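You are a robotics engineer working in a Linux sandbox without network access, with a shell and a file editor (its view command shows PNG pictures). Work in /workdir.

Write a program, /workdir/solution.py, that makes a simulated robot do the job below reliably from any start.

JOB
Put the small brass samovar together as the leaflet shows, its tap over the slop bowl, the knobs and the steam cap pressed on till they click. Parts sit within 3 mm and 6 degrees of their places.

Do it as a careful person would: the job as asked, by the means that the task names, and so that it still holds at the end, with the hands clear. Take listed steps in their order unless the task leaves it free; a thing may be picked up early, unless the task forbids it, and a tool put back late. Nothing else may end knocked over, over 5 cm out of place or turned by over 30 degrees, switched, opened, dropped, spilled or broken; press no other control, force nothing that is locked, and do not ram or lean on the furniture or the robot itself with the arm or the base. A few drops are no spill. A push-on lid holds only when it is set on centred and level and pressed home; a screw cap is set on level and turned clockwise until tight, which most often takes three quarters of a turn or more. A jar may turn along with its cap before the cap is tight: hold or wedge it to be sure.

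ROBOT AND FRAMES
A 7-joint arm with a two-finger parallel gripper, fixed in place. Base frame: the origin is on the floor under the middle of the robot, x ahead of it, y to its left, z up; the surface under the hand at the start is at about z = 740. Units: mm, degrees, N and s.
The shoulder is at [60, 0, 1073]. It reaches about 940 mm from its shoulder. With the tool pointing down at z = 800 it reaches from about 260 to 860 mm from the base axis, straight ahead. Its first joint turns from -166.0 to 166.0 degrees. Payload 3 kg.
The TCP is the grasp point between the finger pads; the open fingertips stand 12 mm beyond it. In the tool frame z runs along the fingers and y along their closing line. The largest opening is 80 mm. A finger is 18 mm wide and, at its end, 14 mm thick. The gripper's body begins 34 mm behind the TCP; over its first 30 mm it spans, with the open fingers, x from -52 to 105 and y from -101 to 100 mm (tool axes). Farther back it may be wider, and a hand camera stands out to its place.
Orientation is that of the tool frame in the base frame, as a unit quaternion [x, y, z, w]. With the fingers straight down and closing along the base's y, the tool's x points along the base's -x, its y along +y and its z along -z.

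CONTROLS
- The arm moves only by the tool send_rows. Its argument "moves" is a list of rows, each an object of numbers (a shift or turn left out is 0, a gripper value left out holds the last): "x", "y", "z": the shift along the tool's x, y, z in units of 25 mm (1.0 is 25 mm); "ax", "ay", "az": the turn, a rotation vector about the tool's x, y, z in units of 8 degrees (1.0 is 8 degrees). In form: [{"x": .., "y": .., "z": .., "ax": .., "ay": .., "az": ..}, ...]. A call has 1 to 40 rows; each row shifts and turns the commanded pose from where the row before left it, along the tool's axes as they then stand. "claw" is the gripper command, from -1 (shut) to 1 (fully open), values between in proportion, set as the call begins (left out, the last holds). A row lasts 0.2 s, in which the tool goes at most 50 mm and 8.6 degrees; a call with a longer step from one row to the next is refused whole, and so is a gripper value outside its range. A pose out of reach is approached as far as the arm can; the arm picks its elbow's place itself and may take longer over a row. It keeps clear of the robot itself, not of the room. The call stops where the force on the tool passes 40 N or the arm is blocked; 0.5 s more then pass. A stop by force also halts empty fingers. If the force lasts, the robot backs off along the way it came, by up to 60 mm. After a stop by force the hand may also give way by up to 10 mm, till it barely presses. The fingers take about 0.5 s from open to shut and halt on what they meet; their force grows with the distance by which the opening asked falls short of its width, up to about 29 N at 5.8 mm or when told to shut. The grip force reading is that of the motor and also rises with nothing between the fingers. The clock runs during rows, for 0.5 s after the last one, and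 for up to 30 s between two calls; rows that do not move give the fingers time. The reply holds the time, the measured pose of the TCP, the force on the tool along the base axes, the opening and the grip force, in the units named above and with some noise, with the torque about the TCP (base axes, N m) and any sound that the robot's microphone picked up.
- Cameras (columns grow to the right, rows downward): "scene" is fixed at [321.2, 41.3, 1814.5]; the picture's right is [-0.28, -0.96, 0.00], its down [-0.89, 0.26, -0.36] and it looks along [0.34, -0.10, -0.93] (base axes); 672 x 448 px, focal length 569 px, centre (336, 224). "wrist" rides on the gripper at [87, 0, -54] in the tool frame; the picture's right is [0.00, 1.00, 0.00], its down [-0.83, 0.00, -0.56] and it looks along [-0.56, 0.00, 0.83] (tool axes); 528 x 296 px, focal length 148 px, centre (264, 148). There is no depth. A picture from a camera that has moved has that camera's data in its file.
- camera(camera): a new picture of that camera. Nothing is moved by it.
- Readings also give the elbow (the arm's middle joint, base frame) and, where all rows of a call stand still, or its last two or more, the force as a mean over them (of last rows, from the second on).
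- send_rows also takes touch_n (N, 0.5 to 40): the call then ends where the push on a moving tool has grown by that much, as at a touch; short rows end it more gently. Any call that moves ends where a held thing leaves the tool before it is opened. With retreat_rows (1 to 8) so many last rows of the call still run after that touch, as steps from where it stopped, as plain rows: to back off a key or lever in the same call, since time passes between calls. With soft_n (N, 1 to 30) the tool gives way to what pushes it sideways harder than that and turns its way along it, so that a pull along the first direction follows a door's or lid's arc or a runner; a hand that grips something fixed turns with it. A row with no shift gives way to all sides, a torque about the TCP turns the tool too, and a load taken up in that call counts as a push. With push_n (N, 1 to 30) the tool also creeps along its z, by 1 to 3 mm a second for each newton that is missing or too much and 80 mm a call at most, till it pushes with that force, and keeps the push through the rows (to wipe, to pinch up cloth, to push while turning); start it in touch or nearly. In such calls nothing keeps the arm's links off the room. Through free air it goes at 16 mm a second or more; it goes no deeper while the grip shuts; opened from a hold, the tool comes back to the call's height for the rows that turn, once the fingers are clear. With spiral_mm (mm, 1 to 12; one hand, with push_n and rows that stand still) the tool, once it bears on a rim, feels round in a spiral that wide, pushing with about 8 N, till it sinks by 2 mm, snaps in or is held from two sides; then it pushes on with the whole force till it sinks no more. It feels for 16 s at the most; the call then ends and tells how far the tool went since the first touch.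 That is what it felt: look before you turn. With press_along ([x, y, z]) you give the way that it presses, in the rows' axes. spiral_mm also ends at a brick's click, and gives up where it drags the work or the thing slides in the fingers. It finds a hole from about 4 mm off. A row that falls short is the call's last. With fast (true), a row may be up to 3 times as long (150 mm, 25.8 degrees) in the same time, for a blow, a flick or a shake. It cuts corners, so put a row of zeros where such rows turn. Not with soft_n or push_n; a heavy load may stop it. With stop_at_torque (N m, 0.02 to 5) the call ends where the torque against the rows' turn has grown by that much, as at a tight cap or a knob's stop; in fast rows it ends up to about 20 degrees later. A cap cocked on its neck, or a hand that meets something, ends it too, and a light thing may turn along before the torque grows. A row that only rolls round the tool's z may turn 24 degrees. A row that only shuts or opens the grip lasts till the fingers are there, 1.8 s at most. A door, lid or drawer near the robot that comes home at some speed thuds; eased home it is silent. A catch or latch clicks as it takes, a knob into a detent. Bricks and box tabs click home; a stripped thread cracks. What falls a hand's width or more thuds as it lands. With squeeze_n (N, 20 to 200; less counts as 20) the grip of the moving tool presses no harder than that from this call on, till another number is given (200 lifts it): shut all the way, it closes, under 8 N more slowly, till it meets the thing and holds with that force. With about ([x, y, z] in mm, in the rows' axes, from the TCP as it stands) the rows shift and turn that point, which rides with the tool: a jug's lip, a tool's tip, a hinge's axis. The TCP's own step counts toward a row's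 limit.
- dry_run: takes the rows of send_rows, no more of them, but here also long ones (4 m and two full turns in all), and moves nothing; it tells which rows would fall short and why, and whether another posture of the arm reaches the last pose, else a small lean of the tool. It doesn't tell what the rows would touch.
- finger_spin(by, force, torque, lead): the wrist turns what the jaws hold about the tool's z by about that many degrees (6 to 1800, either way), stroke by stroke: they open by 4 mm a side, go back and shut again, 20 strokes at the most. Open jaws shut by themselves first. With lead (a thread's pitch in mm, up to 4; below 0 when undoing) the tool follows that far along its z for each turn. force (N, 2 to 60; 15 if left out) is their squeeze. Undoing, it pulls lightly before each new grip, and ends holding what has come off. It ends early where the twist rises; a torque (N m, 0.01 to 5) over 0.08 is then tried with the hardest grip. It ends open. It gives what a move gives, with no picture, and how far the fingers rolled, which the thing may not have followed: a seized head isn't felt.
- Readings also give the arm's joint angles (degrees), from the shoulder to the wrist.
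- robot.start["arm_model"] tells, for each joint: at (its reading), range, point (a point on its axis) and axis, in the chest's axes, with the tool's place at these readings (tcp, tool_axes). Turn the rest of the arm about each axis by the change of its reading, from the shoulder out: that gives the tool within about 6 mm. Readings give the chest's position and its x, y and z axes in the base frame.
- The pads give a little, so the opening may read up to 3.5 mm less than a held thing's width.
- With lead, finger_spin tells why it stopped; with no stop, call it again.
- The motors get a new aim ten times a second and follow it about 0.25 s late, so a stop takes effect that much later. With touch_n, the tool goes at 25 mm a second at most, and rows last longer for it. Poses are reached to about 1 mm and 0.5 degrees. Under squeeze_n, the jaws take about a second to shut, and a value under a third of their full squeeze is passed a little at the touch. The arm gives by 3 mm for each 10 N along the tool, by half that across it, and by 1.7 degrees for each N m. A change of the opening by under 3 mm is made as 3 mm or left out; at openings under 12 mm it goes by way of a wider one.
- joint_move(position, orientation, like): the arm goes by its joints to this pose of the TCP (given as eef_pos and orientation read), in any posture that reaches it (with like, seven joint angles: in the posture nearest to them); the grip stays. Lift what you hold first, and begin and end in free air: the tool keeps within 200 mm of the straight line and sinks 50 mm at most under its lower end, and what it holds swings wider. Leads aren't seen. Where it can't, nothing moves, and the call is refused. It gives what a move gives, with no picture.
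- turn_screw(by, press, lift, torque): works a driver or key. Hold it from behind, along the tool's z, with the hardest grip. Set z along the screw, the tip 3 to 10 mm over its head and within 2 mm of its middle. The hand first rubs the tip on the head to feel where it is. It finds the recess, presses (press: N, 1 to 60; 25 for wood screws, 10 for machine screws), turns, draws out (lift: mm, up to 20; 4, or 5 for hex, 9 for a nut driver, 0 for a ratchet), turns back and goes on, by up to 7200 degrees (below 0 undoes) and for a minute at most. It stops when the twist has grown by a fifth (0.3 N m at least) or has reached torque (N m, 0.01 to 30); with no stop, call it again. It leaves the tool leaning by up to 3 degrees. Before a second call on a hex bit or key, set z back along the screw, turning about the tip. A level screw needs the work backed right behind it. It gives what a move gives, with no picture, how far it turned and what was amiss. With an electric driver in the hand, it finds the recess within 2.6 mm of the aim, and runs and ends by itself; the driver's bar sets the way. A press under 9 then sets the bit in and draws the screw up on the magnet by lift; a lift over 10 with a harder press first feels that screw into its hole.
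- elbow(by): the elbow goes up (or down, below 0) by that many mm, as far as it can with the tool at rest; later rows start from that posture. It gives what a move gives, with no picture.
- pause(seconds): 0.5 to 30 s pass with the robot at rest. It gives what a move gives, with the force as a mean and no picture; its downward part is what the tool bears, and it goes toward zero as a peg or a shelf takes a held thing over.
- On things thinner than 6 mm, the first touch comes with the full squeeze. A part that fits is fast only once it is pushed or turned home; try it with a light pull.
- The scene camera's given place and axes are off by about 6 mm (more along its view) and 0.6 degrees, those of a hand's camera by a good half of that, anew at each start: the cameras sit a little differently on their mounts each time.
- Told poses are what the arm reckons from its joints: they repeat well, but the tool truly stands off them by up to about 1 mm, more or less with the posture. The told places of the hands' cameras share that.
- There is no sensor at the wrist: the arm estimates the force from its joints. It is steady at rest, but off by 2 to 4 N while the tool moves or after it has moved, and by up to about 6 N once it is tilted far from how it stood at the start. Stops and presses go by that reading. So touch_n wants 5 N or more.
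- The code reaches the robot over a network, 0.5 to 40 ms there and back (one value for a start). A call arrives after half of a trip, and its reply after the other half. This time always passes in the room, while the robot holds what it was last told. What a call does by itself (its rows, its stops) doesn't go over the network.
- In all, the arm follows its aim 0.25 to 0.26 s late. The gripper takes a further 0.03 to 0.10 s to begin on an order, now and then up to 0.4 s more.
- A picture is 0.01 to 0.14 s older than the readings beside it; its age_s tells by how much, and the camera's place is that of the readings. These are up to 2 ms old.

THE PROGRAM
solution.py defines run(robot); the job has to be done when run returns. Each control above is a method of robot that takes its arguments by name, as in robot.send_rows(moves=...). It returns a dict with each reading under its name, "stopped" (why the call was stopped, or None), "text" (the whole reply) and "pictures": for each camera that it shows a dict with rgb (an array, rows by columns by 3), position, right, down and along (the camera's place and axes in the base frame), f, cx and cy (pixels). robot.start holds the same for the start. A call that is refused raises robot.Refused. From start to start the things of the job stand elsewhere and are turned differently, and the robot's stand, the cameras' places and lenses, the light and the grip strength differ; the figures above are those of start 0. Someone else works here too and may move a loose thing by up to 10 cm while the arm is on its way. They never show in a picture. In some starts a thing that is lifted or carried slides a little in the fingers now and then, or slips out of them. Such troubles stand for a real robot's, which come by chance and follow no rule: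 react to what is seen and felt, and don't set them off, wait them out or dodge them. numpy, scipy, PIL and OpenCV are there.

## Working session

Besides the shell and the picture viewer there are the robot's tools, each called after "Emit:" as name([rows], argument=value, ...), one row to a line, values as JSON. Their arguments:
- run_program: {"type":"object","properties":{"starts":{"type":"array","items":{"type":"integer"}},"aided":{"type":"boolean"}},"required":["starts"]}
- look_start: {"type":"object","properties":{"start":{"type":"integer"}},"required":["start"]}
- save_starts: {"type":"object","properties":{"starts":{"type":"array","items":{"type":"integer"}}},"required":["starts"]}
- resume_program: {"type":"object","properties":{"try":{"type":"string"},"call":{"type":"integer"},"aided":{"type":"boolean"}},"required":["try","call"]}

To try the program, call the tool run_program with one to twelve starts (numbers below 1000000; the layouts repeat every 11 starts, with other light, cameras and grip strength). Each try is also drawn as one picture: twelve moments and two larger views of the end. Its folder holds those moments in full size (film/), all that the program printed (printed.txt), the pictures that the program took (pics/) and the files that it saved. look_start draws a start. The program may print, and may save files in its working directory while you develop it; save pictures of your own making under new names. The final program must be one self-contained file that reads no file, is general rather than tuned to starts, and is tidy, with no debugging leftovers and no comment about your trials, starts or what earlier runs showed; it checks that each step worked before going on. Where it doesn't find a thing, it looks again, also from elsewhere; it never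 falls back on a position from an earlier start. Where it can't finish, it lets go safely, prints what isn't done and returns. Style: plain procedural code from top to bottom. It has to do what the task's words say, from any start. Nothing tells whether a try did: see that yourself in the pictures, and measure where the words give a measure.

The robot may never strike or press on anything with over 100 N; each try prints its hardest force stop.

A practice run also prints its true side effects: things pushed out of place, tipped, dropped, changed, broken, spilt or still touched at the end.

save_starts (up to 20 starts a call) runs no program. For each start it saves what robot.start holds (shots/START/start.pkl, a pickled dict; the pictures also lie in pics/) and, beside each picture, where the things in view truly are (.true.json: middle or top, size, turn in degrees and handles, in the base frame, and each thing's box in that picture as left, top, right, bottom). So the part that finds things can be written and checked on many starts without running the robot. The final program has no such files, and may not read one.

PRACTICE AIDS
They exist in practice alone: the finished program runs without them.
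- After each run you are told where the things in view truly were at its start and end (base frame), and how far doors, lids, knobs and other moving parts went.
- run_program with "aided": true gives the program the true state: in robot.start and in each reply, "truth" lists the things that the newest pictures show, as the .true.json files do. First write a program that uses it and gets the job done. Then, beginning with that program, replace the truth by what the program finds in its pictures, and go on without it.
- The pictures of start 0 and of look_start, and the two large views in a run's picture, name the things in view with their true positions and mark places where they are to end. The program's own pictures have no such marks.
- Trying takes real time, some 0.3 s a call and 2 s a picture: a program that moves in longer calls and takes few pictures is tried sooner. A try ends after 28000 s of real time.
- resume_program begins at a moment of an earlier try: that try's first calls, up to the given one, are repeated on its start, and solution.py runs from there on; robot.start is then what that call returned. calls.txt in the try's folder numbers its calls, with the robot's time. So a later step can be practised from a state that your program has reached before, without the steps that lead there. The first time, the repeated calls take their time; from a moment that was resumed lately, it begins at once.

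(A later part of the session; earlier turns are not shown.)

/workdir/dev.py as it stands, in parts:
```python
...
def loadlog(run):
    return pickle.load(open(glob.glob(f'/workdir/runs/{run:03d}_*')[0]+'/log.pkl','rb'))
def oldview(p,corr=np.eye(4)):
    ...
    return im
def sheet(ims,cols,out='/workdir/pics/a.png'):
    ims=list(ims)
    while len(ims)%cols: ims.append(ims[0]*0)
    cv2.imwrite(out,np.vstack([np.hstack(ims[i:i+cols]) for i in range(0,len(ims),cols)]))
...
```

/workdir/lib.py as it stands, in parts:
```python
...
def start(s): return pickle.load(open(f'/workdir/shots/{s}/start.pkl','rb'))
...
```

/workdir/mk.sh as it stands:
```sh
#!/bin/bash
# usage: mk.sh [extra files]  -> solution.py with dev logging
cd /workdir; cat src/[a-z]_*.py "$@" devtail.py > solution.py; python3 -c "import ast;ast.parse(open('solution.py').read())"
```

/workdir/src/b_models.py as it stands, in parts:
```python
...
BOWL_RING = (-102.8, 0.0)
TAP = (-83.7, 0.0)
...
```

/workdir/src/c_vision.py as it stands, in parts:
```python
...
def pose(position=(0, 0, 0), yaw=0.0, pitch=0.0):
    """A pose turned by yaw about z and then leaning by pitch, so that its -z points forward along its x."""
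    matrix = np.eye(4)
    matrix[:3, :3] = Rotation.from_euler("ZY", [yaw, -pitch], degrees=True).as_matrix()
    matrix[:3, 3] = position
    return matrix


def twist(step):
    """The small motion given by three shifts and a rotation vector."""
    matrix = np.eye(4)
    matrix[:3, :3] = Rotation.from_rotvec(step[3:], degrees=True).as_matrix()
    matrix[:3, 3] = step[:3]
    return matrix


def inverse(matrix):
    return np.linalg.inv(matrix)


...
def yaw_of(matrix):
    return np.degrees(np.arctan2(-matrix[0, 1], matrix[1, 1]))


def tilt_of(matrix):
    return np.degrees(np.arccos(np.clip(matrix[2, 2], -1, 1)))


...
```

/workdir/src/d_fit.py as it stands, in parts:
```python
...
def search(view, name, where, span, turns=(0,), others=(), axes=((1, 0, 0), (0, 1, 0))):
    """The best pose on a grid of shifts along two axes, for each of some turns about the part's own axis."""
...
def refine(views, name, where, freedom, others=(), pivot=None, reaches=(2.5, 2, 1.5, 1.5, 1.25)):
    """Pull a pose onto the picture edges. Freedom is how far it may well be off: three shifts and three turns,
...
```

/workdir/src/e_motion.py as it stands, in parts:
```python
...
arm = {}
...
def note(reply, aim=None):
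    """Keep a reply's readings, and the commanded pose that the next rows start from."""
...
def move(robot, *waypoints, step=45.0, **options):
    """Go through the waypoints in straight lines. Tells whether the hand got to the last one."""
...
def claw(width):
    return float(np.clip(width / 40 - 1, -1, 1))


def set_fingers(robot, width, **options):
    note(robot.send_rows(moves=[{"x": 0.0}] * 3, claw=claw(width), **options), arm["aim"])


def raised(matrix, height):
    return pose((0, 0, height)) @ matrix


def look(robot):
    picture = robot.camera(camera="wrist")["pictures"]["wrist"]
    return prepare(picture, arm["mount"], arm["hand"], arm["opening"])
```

Emit:
run_program(starts=[4], aided=true)

```text
start 4: the program crashed; ended at 71 s after 50 calls; force stops 0; side effects: none; picture: runs/009_start4/film.png
truly, at the start (base frame, mm): samovar stand middle [713.0, 12.0, 753.0], turned -90.0 degrees; slop bowl middle [534.0, 45.0, 753.0], turned -121.0 degrees; ash cup middle [550.0, 252.0, 751.0], turned -117.0 degrees; draught collar middle [465.0, 249.0, 762.0], turned -129.0 degrees; fire grate middle [574.0, 439.0, 751.0], turned -67.0 degrees; samovar body middle [753.0, 223.0, 788.0], turned -85.0 degrees; fire tube middle [844.0, 363.0, 808.0], turned -93.0 degrees; tap key middle [534.0, -88.0, 772.0], turned -118.0 degrees; rim ring middle [840.0, -166.0, 748.0], turned -87.0 degrees; brass lid middle [834.0, -345.0, 753.0], turned -88.0 degrees; samovar crown middle [630.0, -126.0, 760.0], turned -60.0 degrees; flowered teapot middle [705.0, -258.0, 768.0], turned -87.0 degrees; leaf sieve middle [674.0, -432.0, 760.0], turned -105.0 degrees; china lid middle [532.0, -388.0, 754.0], turned -84.0 degrees; lid knob middle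 [628.0, -224.0, 751.0], turned -82.0 degrees; lid knob middle [484.0, -168.0, 751.0], turned -109.0 degrees
truly, at the end (base frame, mm): samovar stand middle [709.0, 8.0, 753.0], turned -91.0 degrees; slop bowl middle [642.0, 10.0, 757.0], turned -120.0 degrees; ash cup middle [745.0, 8.0, 767.0], turned -140.0 degrees; draught collar middle [596.0, 116.0, 762.0], turned -138.0 degrees; fire grate middle [574.0, 439.0, 751.0], turned -67.0 degrees; samovar body middle [753.0, 223.0, 788.0], turned -85.0 degrees; fire tube middle [844.0, 363.0, 808.0], turned -93.0 degrees; tap key middle [534.0, -88.0, 772.0], turned -118.0 degrees; rim ring middle [840.0, -166.0, 748.0], turned -87.0 degrees; brass lid middle [834.0, -345.0, 753.0], turned -88.0 degrees; samovar crown middle [630.0, -126.0, 760.0], turned -60.0 degrees; flowered teapot middle [705.0, -258.0, 768.0], turned -87.0 degrees; leaf sieve middle [674.0, -432.0, 760.0], turned -105.0 degrees; china lid middle [532.0, -388.0, 754.0], turned -84.0 degrees; lid knob middle [628.0, -224.0, 751.0], turned -82.0 degrees; lid knob middle [484.0, -168.0, 751.0], turned -109.0 degrees
cted 744.5
   [34] send_ {'push_n': 8, 'spiral_mm': 4, 'press_along': [-0.003999968000255998, -0.003999968000255996, 0.9999840001279986]} t 57.3 [638.5, 10.5, 762.6] F [1.3, 1.0, -3.1] M [-0.09, 0.19, -0.01] w 56.7 28.9 q [2, 36, 0, 119, 1, 26, 0] | stopped in row 5: it sank and bears again, or is held from two sides; the commanded pose i ['the tool went since the first touch: [-5.0, -4.1, -6.5]']
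  after spiral seat z 740.6
   [36] send_ {'claw': 0.75} t 58.7 [638.5, 10.5, 762.6] F [1.4, 0.9, -3.2] M [-0.09, 0.22, -0.01] w 69.9 0.0 q [2, 36, 0, 119, 1, 26, 0] |  
   [38] send_ {} t 60.1 [638.4, 10.8, 812.7] F [1.0, 1.2, -2.5] M [-0.14, 0.12, -0.05] w 69.9 0.0 q [2, 29, -1, 120, 1, 31, 0] |  
  truth [{'centre': [642.0, 10.0, 757.0], 'yaw': -120.0, 'tilt': 0, 'foot_top_z': [744.0, 771.0]}]
===== collar [465. 249. 740.] yaw -39.0 tilt 0.0
   [40] send_ {'claw': 0.95} t 62.9 [463.9, 249.3, 836.7] F [-0.1, 1.6, -1.2] M [-0.09, -0.03, 0.04] w 77.7 0.0 q [21, 14, 10, 142, -6, 24, 16] |  
   [42] send_ {} t 63.9 [465.1, 249.1, 801.9] F [0.4, 1.6, -2.2] M [-0.21, 0.0, 0.06] w 77.7 0.0 q [22, 20, 8, 141, -9, 19, 18] |  
   [44] send_ {'touch_n': 10} t 65.7 [464.8, 249.4, 776.5] F [-0.1, 0.8, -2.6] M [-0.11, 0.0, 0.1] w 77.7 0.1 q [24, 24, 6, 140, -10, 16, 19] |  
   [45] send_ {'claw': -1.0} t 67.1 [464.7, 249.4, 776.5] F [0.2, 0.4, -2.2] M [-0.02, 0.03, 0.09] w 59.1 29.8 q [23, 24, 7, 140, -10, 16, 19] |  
   [47] send_ {} t 68.5 [464.0, 248.8, 806.6] F [0.5, 0.3, -3.8] M [-0.03, 0.08, -0.05] w 59.1 30.1 q [22, 19, 8, 142, -8, 20, 18] |  
   [49] send_ {} t 71.2 [655.2, 90.3, 849.5] F [0.8, -0.4, -2.6] M [-0.05, 0.02, -0.04] w 0.0 23.4 q [6, 28, 2, 116, -2, 37, 3] | stopped in row 11: the held thing left the tool; the commanded pose is now the measured on 
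pictures 23 cpu 1
Traceback (most recent call last):
  File "solution.py", line 504, in run
    try: _run(Logged(robot))
         ~~~~^^^^^^^^^^^^^^^
  File "solution.py", line 467, in run
    put(robot,'collar',true_pose('collar'),at(0,0,16.3),38,78,0,20,0,clear=850,release=72,over=35)
    ~~~^^^^^^^^^^^^^^^^^^^^^^^^^^^^^^^^^^^^^^^^^^^^^^^^^^^^^^^^^^^^^^^^^^^^^^^^^^^^^^^^^^^^^^^^^^^
  File "solution.py", line 451, in put
    assert 3<arm['opening']<79
           ^^^^^^^^^^^^^^^^^^^
AssertionError
```

```bash
cd /workdir && cut -c1-300 runs/009_start4/printed.txt | head -32; cat > ml.py <<'E'
import sys,cv2,numpy as np,pickle,re,glob
# usage: ml.py run regex scale cols crop [out]
L=pickle.load(open(glob.glob(f'/workdir/runs/{int(sys.argv[1]):03d}_*')[0]+'/log.pkl','rb')); sc=float(sys.argv[3]); cols=int(sys.argv[4]); crop=[int(x) for x in sys.argv[5].split(',')]
ims=[]
for i,p in enumerate(L):
    if not re.search(sys.argv[2],f"{i}:{p['tag']}"): continue
    rgb=np.array(p['rgb']); rgb=rgb if rgb.ndim==3 else cv2.imdecode(rgb,1)
    im=rgb[crop[1]:crop[3],crop[0]:crop[2],::-1]
    if p['cam']=='wrist': im=im[::-1,::-1]
    im=(255*(im/255.)**0.75).astype(np.uint8)
    im=cv2.resize(im,(int((crop[2]-crop[0])*sc),int((crop[3]-crop[1])*sc)),interpolation=cv2.INTER_CUBIC)
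    cv2.putText(im,f"{i}:{p['tag']}",(3,14),0,.5,(0,255,255),1); ims.append(im)
while len(ims)%cols: ims.append(ims[0]*0)
cv2.imwrite(sys.argv[6] if len(sys.argv)>6 else 'pics/a.png',np.vstack([np.hstack(ims[i:i+cols]) for i in range(0,len(ims),cols)]))
E
python3 ml.py 9 '(lifted|over|down|spiral|done)' 2 4 174,100,354,280
```

```text
   [1] send_ {} t 1.7 [499.8, 0.2, 949.5] F [0.6, 1.3, -4.5] M [-0.14, 0.04, -0.01] w 80.1 0.0 q [6, -7, -6, 147, -1, 40, 1] |  
===== ash cup [550. 252. 740.] yaw -27.0 tilt 0.0
   [2] send_ {'claw': 0.375} t 4.6 [549.6, 252.2, 817.4] F [-0.2, 1.3, -1.8] M [-0.11, 0.0, 0.05] w 54.9 0.0 q [21, 25, 6, 127, -5, 28, 11] |  
   [4] send_ {} t 5.6 [549.7, 252.2, 781.9] F [0.2, 1.1, -1.7] M [-0.2, 0.08, 0.08] w 54.9 0.2 q [21, 30, 5, 126, -6, 24, 12] |  
   [6] send_ {'touch_n': 10} t 7.4 [549.9, 252.5, 757.0] F [-0.1, 1.3, -2.7] M [-0.06, 0.03, -0.02] w 54.9 0.1 q [22, 34, 5, 124, -7, 22, 12] |  
   [7] send_ {'claw': -1.0} t 8.8 [549.6, 252.1, 756.9] F [-0.3, 1.4, -1.0] M [-0.17, 0.05, -0.06] w 34.8 29.9 q [22, 34, 5, 125, -7, 22, 12] |  
   [9] send_ {} t 10.2 [550.0, 252.5, 787.2] F [0.5, -0.2, -3.4] M [-0.02, 0.04, -0.06] w 34.8 29.8 q [21, 30, 5, 126, -6, 25, 12] |  
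   [11] send_ {} t 13.8 [749.5, 12.7, 804.4] F [1.7, 1.0, -3.1] M [-0.07, 0.24, 0.02] w 34.8 30.0 q [2, 45, -1, 93, 1, 42, 0] |  
   [13] send_ {'touch_n': 8} t 16.8 [749.7, 12.4, 778.3] F [1.4, 1.7, -1.8] M [-0.17, 0.18, 0.01] w 34.8 29.9 q [2, 48, -1, 92, 1, 40, 0] | stopped in row 12: the force on the tool changed by as much as was asked; the commanded po 
  reached seat z 761.3 expected 757.5
   [15] send_ {'push_n': 8, 'spiral_mm': 4, 'press_along': [1.9999960000079996e-06, -0.0019999960000079997, 0.9999980000039997]} t 34.0 [742.2, 8.5, 778.5] F [6.5, -1.6, 1.6] M [-0.18, -0.01, 0.06] w 33.9 27.9 q [1, 47, 0, 94, 1, 39, -3] |  ['the tool went since the first touch: [-7.5, -4.2, 0.1]']
  after spiral seat z 761.5
   [17] send_ {'claw': 0.375} t 35.8 [742.3, 8.5, 778.5] F [0.9, 0.9, -3.7] M [-0.12, 0.05, 0.02] w 54.9 0.1 q [1, 47, 0, 94, 1, 39, -3] |  
   [19] send_ {} t 37.2 [739.3, 10.4, 824.4] F [0.8, 1.1, -3.6] M [-0.04, 0.11, -0.11] w 54.9 0.1 q [1, 41, 0, 96, 1, 43, -3] |  
  truth [{'centre': [745.0, 8.0, 767.0], 'yaw': -140.0, 'tilt': 0, 'foot_top_z': [756.0, 778.0]}]
===== slop bowl [534.  45. 740.] yaw -31.0 tilt 0.0
   [21] send_ {'claw': 0.8999999999999999} t 39.6 [530.9, 47.1, 819.3] F [0.1, -0.2, -1.5] M [0.05, 0.03, -0.07] w 75.9 0.0 q [6, 16, 0, 142, 0, 22, 6] |  
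   [23] send_ {} t 40.6 [531.5, 47.2, 784.9] F [0.1, 2.5, -2.6] M [-0.26, 0.12, 0.04] w 75.9 0.1 q [6, 22, 0, 141, 0, 18, 5] |  
   [25] send_ {'touch_n': 10} t 42.4 [530.9, 47.4, 759.4] F [0.7, 2.6, -1.4] M [-0.34, 0.07, -0.04] w 75.9 0.0 q [6, 26, 0, 140, 0, 14, 5] |  
   [26] send_ {'claw': -1.0} t 43.8 [530.8, 47.4, 759.2] F [0.5, 2.4, -1.5] M [-0.31, 0.05, -0.05] w 57.3 30.0 q [6, 26, 0, 140, 0, 14, 5] |  
   [28] send_ {} t 45.2 [530.8, 47.2, 790.2] F [1.5, 1.7, -4.2] M [-0.23, 0.16, -0.11] w 57.3 29.7 q [6, 21, 0, 141, 0, 18, 5] |  
   [30] send_ {} t 47.8 [643.2, 14.9, 792.7] F [0.1, 1.0, -3.0] M [-0.11, 0.01, 0.03] w 57.3 30.5 q [2, 32, -1, 119, 1, 29, 1] |  
   [32] send_ {'touch_n': 8} t 50.7 [644.4, 15.0, 769.1] F [1.4, 1.8, -3.0] M [-0.22, 0.1, 0.08] w 57.0 29.7 q [2, 36, 0, 118, 1, 27, 0] | stopped in row 12: the force on the tool changed by as much as was asked; the commanded po 
  reached seat z 747.1 expected 744.5
   [34] send_ {'push_n': 8, 'spiral_mm': 4, 'press_along': [-0.003999968000255998, -0.003999968000255996, 0.9999840001279986]} t 57.3 [638.5, 10.5, 762.6] F [1.3, 1.0, -3.1] M [-0.09, 0.19, -0.01] w 56.7 28.9 q [2, 36, 0, 119, 1, 26, 0] | stopped in row 5: it sank and bears again, or is held from tw
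  after spiral seat z 740.6
   [36] send_ {'claw': 0.75} t 58.7 [638.5, 10.5, 762.6] F [1.4, 0.9, -3.2] M [-0.09, 0.22, -0.01] w 69.9 0.0 q [2, 36, 0, 119, 1, 26, 0] |  
   [38] send_ {} t 60.1 [638.4, 10.8, 812.7] F [1.0, 1.2, -2.5] M [-0.14, 0.12, -0.05] w 69.9 0.0 q [2, 29, -1, 120, 1, 31, 0] |  
  truth [{'centre': [642.0, 10.0, 757.0], 'yaw': -120.0, 'tilt': 0, 'foot_top_z': [744.0, 771.0]}]
===== collar [465. 249. 740.] yaw -39.0 tilt 0.0
   [40] send_ {'claw': 0.95} t 62.9 [463.9, 249.3, 836.7] F [-0.1, 1.6, -1.2] M [-0.09, -0.03, 0.04] w 77.7 0.0 q [21, 14, 10, 142, -6, 24, 16] |  
   [42] send_ {} t 63.9 [465.1, 249.1, 801.9] F [0.4, 1.6, -2.2] M [-0.21, 0.0, 0.06] w 77.7 0.0 q [22, 20, 8, 141, -9, 19, 18] |  
```

View /workdir/pics/a.png

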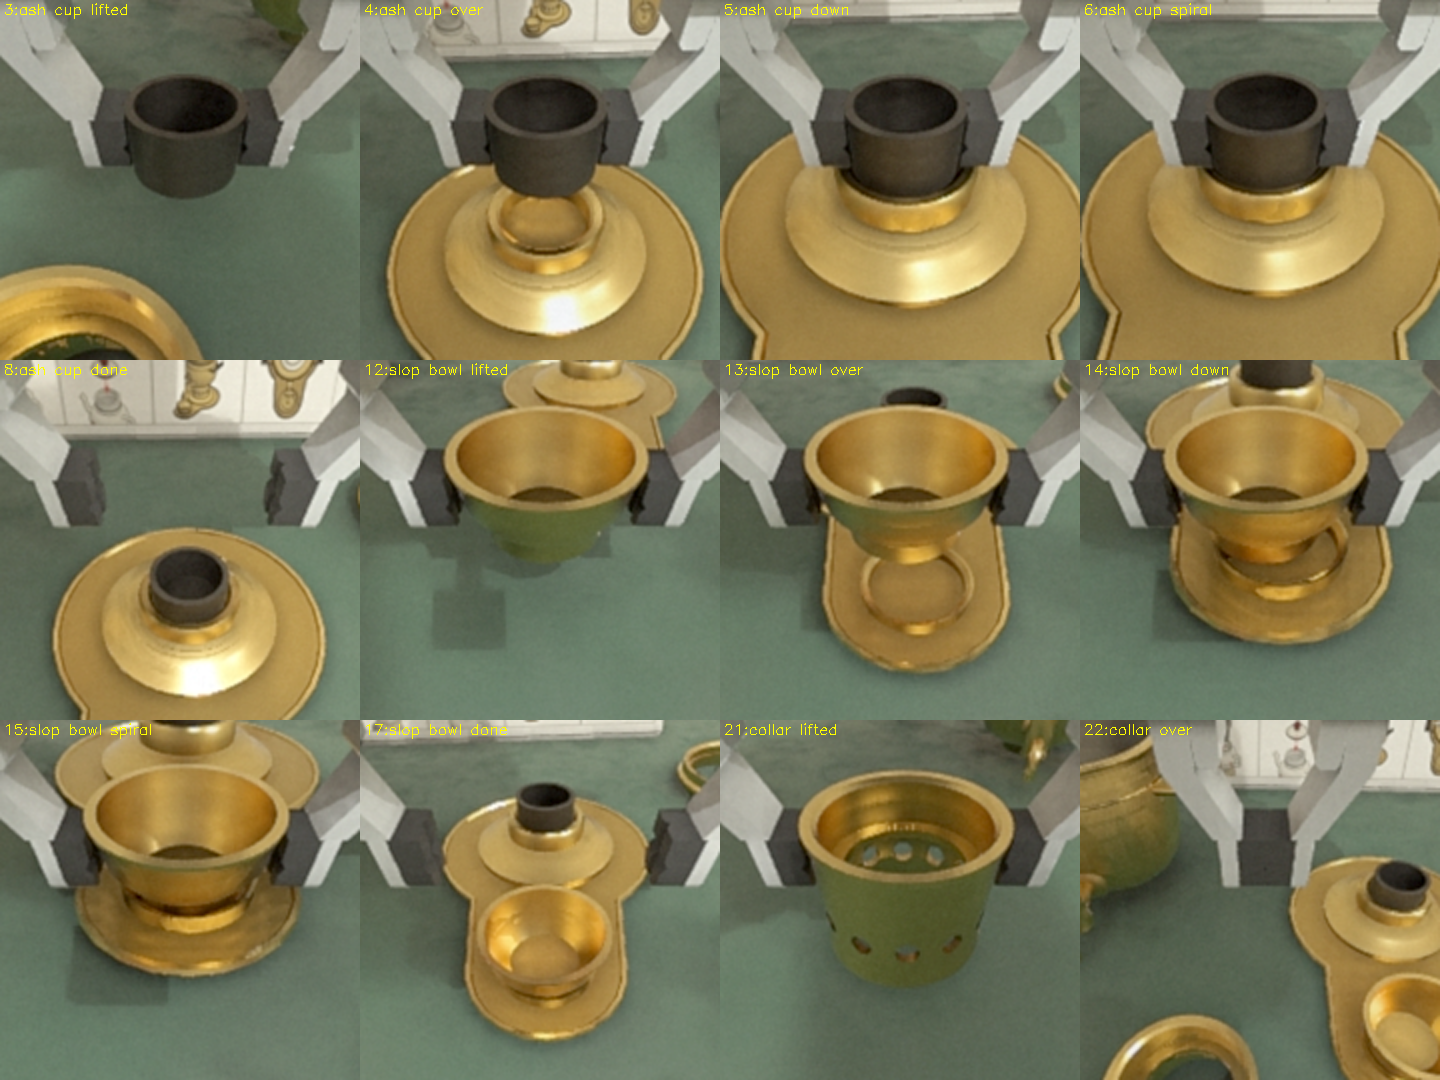

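```bash
cd /workdir && cat > x1.py <<'E'

NAMES={'stand':'samovar stand','slop bowl':'slop bowl','ash cup':'ash cup','collar':'draught collar','grate':'fire grate','body':'samovar body','tube':'fire tube','key':'tap key','ring':'rim ring','lid':'brass lid','crown':'samovar crown','teapot':'flowered teapot','sieve':'leaf sieve','china lid':'china lid','knob':'lid knob','steam cap':'steam cap'}
def true_pose(n,i=0):
    t=TRUTH[NAMES[n]][i]; T=pose((*t['centre'][:2],t['foot_top_z'][0]),t['yaw']+90)
    return T@pose(({'stand':36.3,'body':26}.get(n,0),0,0))
def show(n): print('  truth',[{k:v for k,v in t.items() if k in('centre','yaw','tilt','foot_top_z')} for t in TRUTH.get(NAMES[n],[])])
def shot(robot,tag):
    TAG[0]=tag; return look(robot)
def P(T): return f'{T[:3,3]} yaw {yaw_of(T):.1f} tilt {tilt_of(T):.1f}'
def up(T,z): return raised(T,z-T[2,3])
def put(robot,n,seat,height,open_,shut,yaw_pick,yaw_place=None,pitch=0,clear=900,over=30,press=None,release=None,where=None,short=0,frame='stand'):
  given=where
  for attempt in range(4):
    where=true_pose(n) if given is None else given
    print('=====',n,P(where))
    gp=lambda: pose(where[:3,3]+(0,0,height),yaw_pick+(yaw_of(where) if yaw_place is None else 0),pitch)
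    grip=gp()
    move(robot,up(arm['aim'],max(clear,arm['aim'][2,3])),up(grip,max(clear,grip[2,3]+60)),raised(grip,60),claw=claw(open_)); v0=shot(robot,n+' far')
    for k in range(5):
        move(robot,raised(grip,25),step=20); v=shot(robot,n+' pre')
        if given is not None: break
        w2=true_pose(n)
        if np.linalg.norm(w2[:2,3]-where[:2,3])<2.5: break
        note(robot.pause(seconds=2),arm['aim']); move(robot,raised(grip,90)); shot(robot,n+' again'); where=true_pose(n)
        print('MOVED',P(where)); grip=gp(); move(robot,raised(grip,90))
    w2,q=refine([v],n,where,(1.5,1.5,0,0,0,2*(n in('body','lid','teapot','key'))),reaches=(3,2.5,2,1.5,1.5)); print('  seen',P(w2),round(q,2))
    if n in('body','lid','ring','teapot'): where=w2; grip=gp()
    move(robot,raised(grip,24),grip,step=5,touch_n=10); set_fingers(robot,shut); shot(robot,n+' grip')
    assert 3<arm['opening']<79
    hold=inverse(arm['hand'])@where
    move(robot,raised(grip,30),step=10); shot(robot,n+' lifted')
    if not 3<arm['opening']<79: print('DROPPED'); continue
    place=FR[frame]@seat
    if yaw_place is not None: place=pose(place[:3,3],yaw_place-yaw_of(grip)+yaw_of(where))
    goal=place@inverse(inverse(grip)@where)
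    z=max(clear,goal[2,3]+over)
    ok=move(robot,up(grip,z),up(goal,z),raised(goal,over),step=35); v=shot(robot,n+' over')
    if not 3<arm['opening']<79: print('DROPPED'); TAG[0]='dropped'; robot.camera(camera='scene'); show(n); assert TRUTH[NAMES[n]][0]['tilt']<3; continue
    move(robot,raised(goal,short or -4),step=3,touch_n=8); print('  reached seat z',arm['hand'][2,3]-height,'expected',place[2,3]); shot(robot,n+' down')
    if press:
        for f in press:
            r=robot.send_rows(moves=[{'x':0}]*5,push_n=f); note(r)
            print('  after push',f,'seat z',arm['hand'][2,3]-height); shot(robot,n+' pushed')
            if 'click' in r['text']: break
    set_fingers(robot,release or open_); shot(robot,n+' open')
    move(robot,raised(arm['aim'],50),step=15); v=shot(robot,n+' done')
    show(n); show('stand')
    if NAMES[n] in TRUTH and n!='knob': assert TRUTH[NAMES[n]][0]['tilt']<4
    return v
FR={}
def run(robot):
    note(robot.start); arm['mount']=twist(np.array([3.3,-1.5,4.2,.43,-.55,-.16]))
    FR['stand']=pose((749.2,12.5,740),0)
    at=lambda x,y,z: pose((x,y,z))
    move(robot,pose((500,0,950)))
    put(robot,'ash cup',at(0,0,16),20,55,0,20,0,clear=850,short=3.5)
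    put(robot,'slop bowl',at(*BOWL_RING,4),22,76,0,0,0,clear=850,release=70)
    put(robot,'collar',at(0,0,16.3),38,78,0,20,0,clear=850,release=72,over=35)
    put(robot,'grate',at(0,0,45),19,30,0,30,0,clear=850,release=18)
    v=put(robot,'body',at(0,0,51),91,60,80,0,clear=930)
    FR['body'],q=refine([v],'body',FR['stand']@at(0,0,51),(2,2,2,1,1,2)); print(P(FR['body']),q)
    put(robot,'key',at(*TAP,27.2),43,45,0,0,clear=930,release=38,frame='body')
    put(robot,'tube',at(0,0,12),128,60,0,25,0,pitch=25,clear=1045,over=100,release=50,frame='body')
    TAG[0]='end'; robot.camera(camera='scene')
E
./mk.sh x1.py
```

```text
(no output)
```

Emit:
run_program(starts=[4], aided=true)

```text
start 4: the program crashed; ended at 12 s after 13 calls; force stops 0; side effects: none; picture: runs/010_start4/film.png
truly, at the start (base frame, mm): samovar stand middle [713.0, 12.0, 753.0], turned -90.0 degrees; slop bowl middle [534.0, 45.0, 753.0], turned -121.0 degrees; ash cup middle [550.0, 252.0, 751.0], turned -117.0 degrees; draught collar middle [465.0, 249.0, 762.0], turned -129.0 degrees; fire grate middle [574.0, 439.0, 751.0], turned -67.0 degrees; samovar body middle [753.0, 223.0, 788.0], turned -85.0 degrees; fire tube middle [844.0, 363.0, 808.0], turned -93.0 degrees; tap key middle [534.0, -88.0, 772.0], turned -118.0 degrees; rim ring middle [840.0, -166.0, 748.0], turned -87.0 degrees; brass lid middle [834.0, -345.0, 753.0], turned -88.0 degrees; samovar crown middle [630.0, -126.0, 760.0], turned -60.0 degrees; flowered teapot middle [705.0, -258.0, 768.0], turned -87.0 degrees; leaf sieve middle [674.0, -432.0, 760.0], turned -105.0 degrees; china lid middle [532.0, -388.0, 754.0], turned -84.0 degrees; lid knob middle [628.0, -224.0, 751.0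], turned -82.0 degrees; lid knob middle [484.0, -168.0, 751.0], turned -109.0 degrees
truly, at the end (base frame, mm): samovar stand middle [713.0, 12.0, 753.0], turned -90.0 degrees; slop bowl middle [534.0, 45.0, 753.0], turned -121.0 degrees; ash cup middle [563.0, 222.0, 758.0], turned -158.0 degrees; draught collar middle [465.0, 249.0, 762.0], turned -129.0 degrees; fire grate middle [574.0, 439.0, 751.0], turned -67.0 degrees; samovar body middle [753.0, 223.0, 788.0], turned -85.0 degrees; fire tube middle [844.0, 363.0, 808.0], turned -93.0 degrees; tap key middle [534.0, -88.0, 772.0], turned -118.0 degrees; rim ring middle [840.0, -166.0, 748.0], turned -87.0 degrees; brass lid middle [834.0, -345.0, 753.0], turned -88.0 degrees; samovar crown middle [630.0, -126.0, 760.0], turned -60.0 degrees; flowered teapot middle [705.0, -258.0, 768.0], turned -87.0 degrees; leaf sieve middle [674.0, -432.0, 760.0], turned -105.0 degrees; china lid middle [532.0, -388.0, 754.0], turned -84.0 degrees; lid knob middle [628.0, -224.0, 751.0], turned -82.0 degrees; lid knob middle [484.0, -168.0, 751.0], turned -109.0 degrees
   [1] send_ {} t 1.7 [499.8, 0.2, 949.5] F [0.6, 1.3, -4.5] M [-0.14, 0.04, -0.01] w 80.1 0.0 q [6, -7, -6, 147, -1, 40, 1] |  
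===== ash cup [550. 252. 740.] yaw -27.0 tilt 0.0
   [2] send_ {'claw': 0.375} t 4.6 [549.6, 252.2, 820.2] F [0.0, 1.1, -1.3] M [-0.05, 0.0, 0.02] w 54.9 0.0 q [21, 25, 6, 127, -5, 28, 11] |  
   [4] send_ {} t 5.7 [549.8, 252.3, 785.6] F [0.4, 0.6, -1.8] M [-0.17, 0.1, 0.09] w 54.9 0.2 q [21, 30, 5, 126, -6, 25, 12] |  
  seen [550.32 253.36 740.  ] yaw -27.0 tilt 0.0 0.48
   [6] send_ {'touch_n': 10} t 7.7 [550.2, 252.0, 760.1] F [-0.2, 0.8, -2.6] M [-0.08, 0.08, -0.04] w 54.9 0.1 q [22, 33, 5, 125, -7, 22, 12] |  
   [7] send_ {'claw': -1.0} t 9.0 [550.1, 252.1, 760.1] F [-0.1, 0.7, -2.5] M [-0.09, 0.08, -0.02] w 34.8 29.9 q [22, 33, 5, 125, -7, 22, 12] |  
   [9] send_ {} t 10.4 [549.8, 251.9, 789.9] F [1.1, 1.7, -4.5] M [-0.1, 0.06, -0.06] w 34.8 29.8 q [21, 29, 5, 126, -6, 25, 12] |  
   [11] send_ {} t 11.7 [557.2, 243.4, 850.0] F [0.2, 0.8, -3.6] M [-0.01, -0.02, 0.02] w 0.0 23.4 q [19, 21, 6, 127, -4, 32, 10] | stopped in row 4: the held thing left the tool; the commanded pose is now the measured one 
DROPPED
  truth [{'centre': [563.0, 222.0, 758.0], 'yaw': -158.0, 'tilt': 91, 'foot_top_z': [732.0, 783.0]}]
pictures 6 cpu 0
Traceback (most recent call last):
  File "solution.py", line 515, in run
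    try: _run(Logged(robot))
         ~~~~^^^^^^^^^^^^^^^
  File "solution.py", line 477, in run
    put(robot,'ash cup',at(0,0,16),20,55,0,20,0,clear=850,short=3.5)
    ~~~^^^^^^^^^^^^^^^^^^^^^^^^^^^^^^^^^^^^^^^^^^^^^^^^^^^^^^^^^^^^^
  File "solution.py", line 459, in put
    if not 3<arm['opening']<79: print('DROPPED'); TAG[0]='dropped'; robot.camera(camera='scene'); show(n); assert TRUTH[NAMES[n]][0]['tilt']<3; continue
                                                                                                                  ^^^^^^^^^^^^^^^^^^^^^^^^^^^^
AssertionError
```

```bash
cd /workdir && python3 - <<'E'
import pickle
s=pickle.load(open('shots/0/start.pkl','rb'))
print(s.keys()); import pprint; pprint.pprint(s['arm_model'],width=200); print(s['text'])
E
cat runs/010_start4/calls.txt; sed -i 's/clear=850/clear=830/g' x1.py; ./mk.sh x1.py
```

```text
dict_keys(['stopped', 'text', 'time', 'eef_pos', 'orientation', 'force', 'wrist_torque', 'grip_width', 'finger_force', 'joint angles', 'elbow', 'chest position', 'chest axes', 'pictures', 'arm_model'])
{'at': [-23.4, -31.24, -14.55, 147.91, -8.41, 62.77, -32.06],
 'axis': [[0.0, 0.0, 1.0], [0.3971, 0.9178, 0.0], [-0.4759, 0.2059, 0.855], [0.5815, 0.8031, 0.1303], [0.7538, -0.4715, -0.4577], [0.5304, 0.8477, 0.0002], [-0.0001, 0.0003, -1.0]],
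 'point': [[60.0, 0.0, 0.0], [60.0, 0.0, 0.0], [-90.4, 65.1, 270.2], [-36.0, 18.9, 311.6], [278.7, -192.2, 208.4], [278.7, -192.2, 208.4], [353.3, -238.8, 101.4]],
 'range': [[-164.0, 164.0], [-99.0, 99.0], [-164.0, 164.0], [6.0, 174.0], [-164.0, 164.0], [-33.0, 179.0], [-209.0, 119.0]],
 'slides': [False, False, False, False, False, False, False],
 'tcp': [353.3, -238.8, 1.4],
 'tool_axes': [[-1.0, -0.0004, 0.0001], [-0.0004, 1.0, 0.0003], [-0.0001, 0.0003, -1.0]]}
time: 0.0
eef_pos: [353.3, -238.7, 1074.3]
orientation: [0.0, 1.0, 0.0, 0.0]
force: [0.0, 0.0, 0.0]
wrist_torque: [0.0, 0.0, 0.0]
grip_width: 79.9
finger_force: 0.1
joint angles: [-23.4, -31.2, -14.6, 147.9, -8.4, 62.8, -32.1]
elbow: [-36.1, 19.2, 1385.0]
chest position: [0.1, 0.0, 1073.1]
chest axes: [[1.0, 0.0, 0.0], [0.0, 1.0, 0.0], [0.0, 0.0, 1.0]]
1 1.7 s send_rows
2 4.6 s send_rows
3 4.6 s camera
4 5.7 s send_rows
5 5.7 s camera
6 7.7 s send_rows
7 9.0 s send_rows
8 9.0 s camera
9 10.4 s send_rows
10 10.4 s camera
11 11.7 s send_rows
12 11.7 s camera
13 11.8 s camera
```

Emit:
run_program(starts=[4], aided=true)

```text
start 4: the program ran to its end; ended at 148 s after 133 calls; force stops 0; side effects: none; picture: runs/011_start4/film.png
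truly, at the start (base frame, mm): samovar stand middle [713.0, 12.0, 753.0], turned -90.0 degrees; slop bowl middle [534.0, 45.0, 753.0], turned -121.0 degrees; ash cup middle [550.0, 252.0, 751.0], turned -117.0 degrees; draught collar middle [465.0, 249.0, 762.0], turned -129.0 degrees; fire grate middle [574.0, 439.0, 751.0], turned -67.0 degrees; samovar body middle [753.0, 223.0, 788.0], turned -85.0 degrees; fire tube middle [844.0, 363.0, 808.0], turned -93.0 degrees; tap key middle [534.0, -88.0, 772.0], turned -118.0 degrees; rim ring middle [840.0, -166.0, 748.0], turned -87.0 degrees; brass lid middle [834.0, -345.0, 753.0], turned -88.0 degrees; samovar crown middle [630.0, -126.0, 760.0], turned -60.0 degrees; flowered teapot middle [705.0, -258.0, 768.0], turned -87.0 degrees; leaf sieve middle [674.0, -432.0, 760.0], turned -105.0 degrees; china lid middle [532.0, -388.0, 754.0], turned -84.0 degrees; lid knob middle [628.0, -224.0, 751.0], turned -82.0 degrees; lid knob middle [484.0, -168.0, 751.0], turned -109.0 degrees
truly, at the end (base frame, mm): samovar stand middle [713.0, 12.0, 753.0], turned -90.0 degrees; slop bowl middle [646.0, 12.0, 757.0], turned -78.0 degrees; draught collar middle [750.0, 12.0, 778.0], turned -149.0 degrees; samovar body middle [724.0, 12.0, 838.0], turned -91.0 degrees; fire tube middle [750.0, 13.0, 861.0], turned -114.0 degrees; tap key middle [667.0, 13.0, 842.0], turned -90.0 degrees; rim ring middle [840.0, -166.0, 748.0], turned -87.0 degrees; brass lid middle [834.0, -345.0, 753.0], turned -88.0 degrees; samovar crown middle [630.0, -126.0, 760.0], turned -60.0 degrees; flowered teapot middle [705.0, -258.0, 768.0], turned -87.0 degrees; leaf sieve middle [674.0, -432.0, 760.0], turned -105.0 degrees; china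 lid middle [532.0, -388.0, 754.0], turned -84.0 degrees; lid knob middle [628.0, -224.0, 751.0], turned -82.0 degrees; lid knob middle [484.0, -168.0, 751.0], turned -109.0 degrees; steam cap middle [589.0, -319.0, 749.0], turned -64.0 degrees; key block middle [534.0, -89.0, 753.0], turned -118.0 degrees
26.7 30.1 q [-3, 17, -6, 141, 5, 23, 14] |  
   [108] send_ {} t 117.7 [664.8, 13.3, 892.1] F [1.9, 2.8, -3.5] M [-0.18, 0.32, 0.04] w 26.7 30.3 q [2, 23, -1, 115, 0, 42, 2] |  
   [110] send_ {'touch_n': 8} t 120.7 [665.2, 12.8, 860.4] F [0.4, 2.4, 0.2] M [-0.29, 0.32, 0.0] w 26.7 30.1 q [2, 27, -1, 115, 0, 38, 2] |  
  reached seat z 817.4 expected 817.6219934316725
   [112] send_ {'claw': -0.050000000000000044} t 122.1 [665.1, 12.7, 858.9] F [-0.1, 0.4, -1.8] M [-0.07, 0.06, -0.07] w 37.8 0.0 q [2, 27, -1, 115, 0, 38, 2] |  
   [114] send_ {} t 123.5 [664.8, 12.6, 909.2] F [0.6, 1.6, -2.9] M [-0.13, 0.02, -0.11] w 37.8 0.0 q [2, 22, -1, 115, 0, 44, 2] |  
  truth [{'centre': [667.0, 13.0, 842.0], 'yaw': -90.0, 'tilt': 0, 'foot_top_z': [816.0, 868.0]}]
  truth [{'centre': [713.0, 12.0, 753.0], 'yaw': -90.0, 'tilt': 0, 'foot_top_z': [740.0, 766.0]}]
===== tube [844. 363. 740.] yaw -3.0 tilt 0.0
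   [116] send_ {'claw': 0.5} t 127.8 [843.5, 362.6, 928.8] F [1.6, 0.3, -2.8] M [0.11, -0.08, -0.04] w 59.7 0.1 q [21, 59, 6, 56, -7, 40, 3] |  
   [118] send_ {} t 128.8 [843.5, 362.8, 895.2] F [0.7, 1.2, -1.5] M [-0.02, -0.12, -0.05] w 59.7 0.0 q [22, 62, 6, 56, -7, 38, 3] |  
  seen [844.48 363.77 740.  ] yaw -3.0 tilt 0.0 0.14
   [120] send_ {'touch_n': 10} t 130.8 [843.2, 362.8, 869.1] F [0.6, -0.9, -1.4] M [0.16, -0.09, -0.06] w 59.7 0.1 q [22, 64, 6, 55, -8, 36, 3] |  
   [121] send_ {'claw': -1.0} t 132.2 [843.1, 362.8, 869.3] F [0.3, -1.4, -1.8] M [0.2, -0.12, -0.03] w 37.8 29.8 q [22, 64, 6, 55, -8, 36, 3] |  
   [123] send_ {} t 133.6 [843.6, 362.8, 898.5] F [1.2, -0.2, -4.7] M [0.1, -0.13, -0.11] w 37.8 30.2 q [22, 62, 6, 56, -7, 38, 3] |  
   [125] send_ {} t 138.0 [749.2, 12.0, 1032.1] F [0.1, 1.9, -3.7] M [-0.2, -0.18, -0.07] w 37.5 29.1 q [2, 16, -1, 111, 0, 27, 2] |  
   [127] send_ {'touch_n': 8} t 145.6 [747.8, 12.8, 926.7] F [1.3, 0.3, -4.6] M [-0.04, -0.15, 0.02] w 37.5 29.7 q [2, 26, -1, 114, -1, 15, 2] |  
  reached seat z 798.7 expected 802.3429257027873
   [129] send_ {'claw': 0.25} t 147.0 [747.8, 12.8, 926.8] F [0.4, 1.3, -3.2] M [-0.08, -0.23, -0.05] w 49.5 0.0 q [2, 26, -1, 114, 0, 15, 2] |  
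   [131] send_ {} t 148.4 [747.9, 12.6, 976.5] F [0.9, -0.1, -1.5] M [-0.01, -0.07, 0.09] w 49.5 0.0 q [2, 21, -1, 114, -1, 20, 2] |  
  truth [{'centre': [750.0, 13.0, 861.0], 'yaw': -114.0, 'tilt': 0, 'foot_top_z': [793.0, 930.0]}]
  truth [{'centre': [713.0, 12.0, 753.0], 'yaw': -90.0, 'tilt': 0, 'foot_top_z': [740.0, 766.0]}]
pictures 63 cpu 3
```

```bash
cd /workdir; grep -v '^   \[' runs/011_start4/printed.txt | cut -c1-200; tail -3 runs/011_start4/calls.txt; python3 ml.py 11 '(over|down|done)' 1.5 5 164,60,364,280
```

```text
===== ash cup [550. 252. 740.] yaw -27.0 tilt 0.0
  seen [550.13 253.03 740.  ] yaw -27.0 tilt 0.0 0.44
  reached seat z 760.1 expected 756.0
  truth [{'centre': [750.0, 13.0, 767.0], 'yaw': -137.0, 'tilt': 0, 'foot_top_z': [756.0, 778.0]}]
  truth [{'centre': [713.0, 12.0, 753.0], 'yaw': -90.0, 'tilt': 0, 'foot_top_z': [740.0, 766.0]}]
===== slop bowl [534.  45. 740.] yaw -31.0 tilt 0.0
  seen [534.85  45.97 740.  ] yaw -31.0 tilt 0.0 0.26
DROPPED
  truth [{'centre': [540.0, 46.0, 753.0], 'yaw': -78.0, 'tilt': 0, 'foot_top_z': [740.0, 767.0]}]
===== slop bowl [540.  46. 740.] yaw 12.0 tilt 0.0
  seen [540.52  46.3  740.  ] yaw 12.0 tilt 0.0 0.29
  reached seat z 746.4 expected 744.0
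  truth [{'centre': [646.0, 12.0, 757.0], 'yaw': -78.0, 'tilt': 0, 'foot_top_z': [744.0, 771.0]}]
  truth [{'centre': [713.0, 12.0, 753.0], 'yaw': -90.0, 'tilt': 0, 'foot_top_z': [740.0, 766.0]}]
===== collar [465. 249. 740.] yaw -39.0 tilt 0.0
  seen [465.28 249.76 740.  ] yaw -39.0 tilt 0.0 0.19
  reached seat z 756.1 expected 756.3
  truth [{'centre': [750.0, 12.0, 778.0], 'yaw': -149.0, 'tilt': 0, 'foot_top_z': [756.0, 800.0]}]
  truth [{'centre': [713.0, 12.0, 753.0], 'yaw': -90.0, 'tilt': 0, 'foot_top_z': [740.0, 766.0]}]
===== grate [574. 439. 740.] yaw 23.0 tilt 0.0
  seen [573.91 440.12 740.  ] yaw 23.0 tilt 0.0 0.37
  reached seat z 785.4 expected 785.0
  truth [{'centre': [749.0, 12.0, 797.0], 'yaw': -97.0, 'tilt': 0, 'foot_top_z': [785.0, 808.0]}]
  truth [{'centre': [713.0, 12.0, 753.0], 'yaw': -90.0, 'tilt': 0, 'foot_top_z': [740.0, 766.0]}]
===== body [778.9  225.27 740.  ] yaw 5.0 tilt 0.0
  seen [778.96 225.95 740.  ] yaw 5.4 tilt 0.0 0.31
  reached seat z 791.0 expected 791.0
  truth [{'centre': [724.0, 12.0, 838.0], 'yaw': -90.0, 'tilt': 0, 'foot_top_z': [790.0, 886.0]}]
  truth [{'centre': [713.0, 12.0, 753.0], 'yaw': -90.0, 'tilt': 0, 'foot_top_z': [740.0, 766.0]}]
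[749.66  12.5  790.34] yaw -0.2 tilt 0.1 0.28539377582863573
===== key [534. -88. 746.] yaw -28.0 tilt 0.0
  seen [534.35 -87.31 746.  ] yaw -28.4 tilt 0.0 0.28
  reached seat z 817.4 expected 817.6219934316725
  truth [{'centre': [667.0, 13.0, 842.0], 'yaw': -90.0, 'tilt': 0, 'foot_top_z': [816.0, 868.0]}]
  truth [{'centre': [713.0, 12.0, 753.0], 'yaw': -90.0, 'tilt': 0, 'foot_top_z': [740.0, 766.0]}]
===== tube [844. 363. 740.] yaw -3.0 tilt 0.0
  seen [844.48 363.77 740.  ] yaw -3.0 tilt 0.0 0.14
  reached seat z 798.7 expected 802.3429257027873
  truth [{'centre': [750.0, 13.0, 861.0], 'yaw': -114.0, 'tilt': 0, 'foot_top_z': [793.0, 930.0]}]
  truth [{'centre': [713.0, 12.0, 753.0], 'yaw': -90.0, 'tilt': 0, 'foot_top_z': [740.0, 766.0]}]
pictures 63 cpu 3
131 148.4 s send_rows
132 148.4 s camera
133 148.5 s camera
```

View /workdir/pics/a.png

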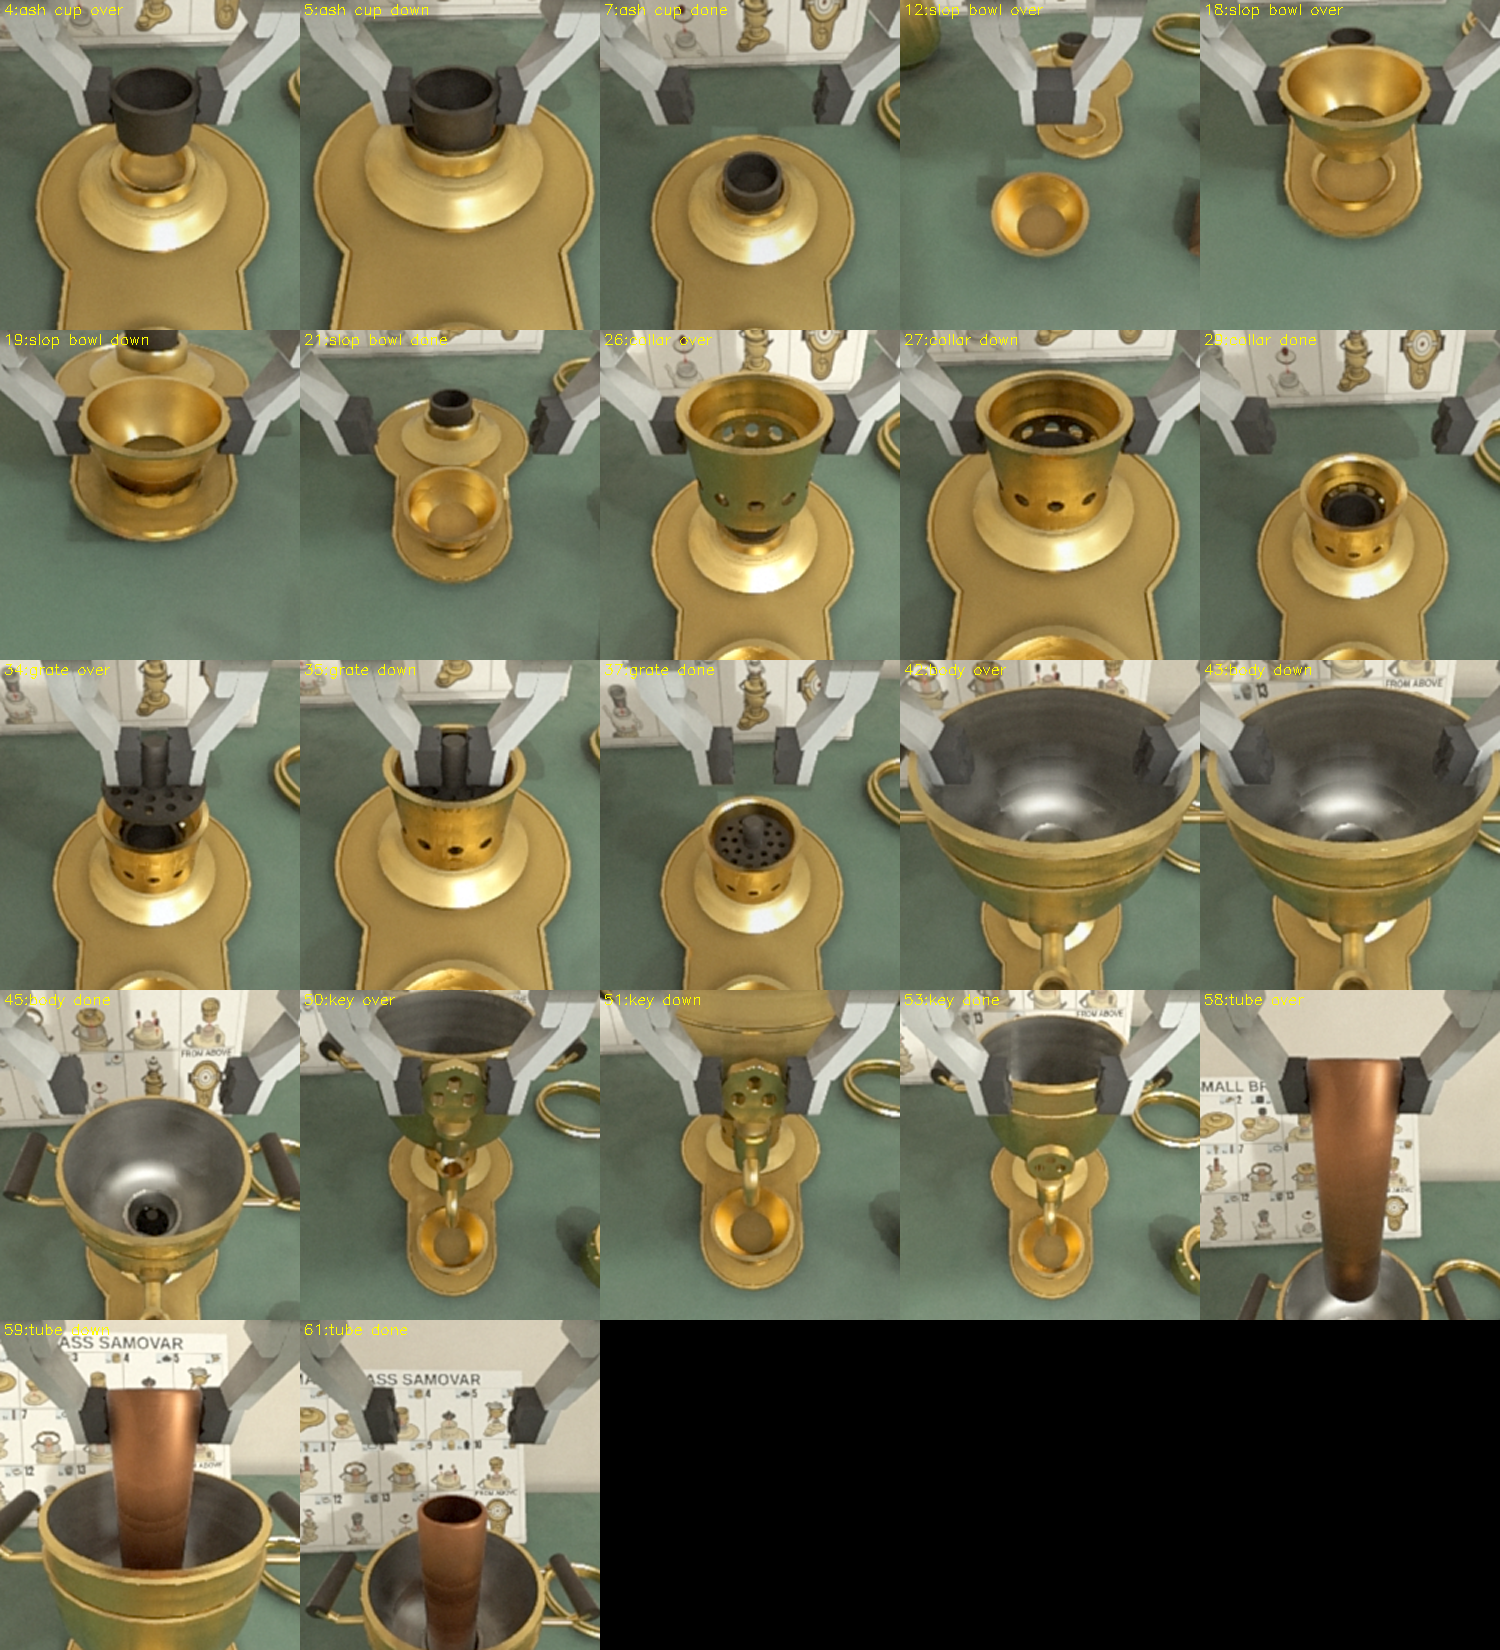

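```bash
cd /workdir && python3 - <<'E'
s=open('x1.py').read()
a=s.index("FR={}")
open('x0.py','w').write(s[:a]+"FR={}\n")
E
cat > x2.py <<'E'
def around(robot,tag,c,h,yaws=(0,-60,60)):
    for y in yaws:
        move(robot,pose((c[0],c[1],h),y)); shot(robot,tag)
def run(robot):
    note(robot.start); arm['mount']=twist(np.array([3.3,-1.5,4.2,.43,-.55,-.16]))
    FR['stand']=pose((749.5,12.5,740),0)
    at=lambda x,y,z: pose((x,y,z))
    move(robot,pose((700,0,1020))); TAG[0]='scene'; 
    around(robot,'tube set',(749,12),985,(0,))
    move(robot,pose((650,-150,1000))); shot(robot,'survey')
    v=put(robot,'ring',at(0,0,139),18.5,55,80,-12,0,clear=965,over=30,release=55)
    around(robot,'ring set',(749,12),985,(0,))
    move(robot,pose((700,-250,980),-24))
    v=put(robot,'lid',at(0,0,149),27,66,0,-26,pitch=26,clear=975,over=50,release=58)
    move(robot,raised(arm['aim'],30))
    around(robot,'lid set',(749,12),975,(0,-45,-90,45,90,135,180))
    move(robot,pose((710,12,965),0)); shot(robot,'lid set')
    move(robot,pose((790,12,965),0)); shot(robot,'lid set')
E
./mk.sh x0.py x2.py
```

```text
(no output)
```

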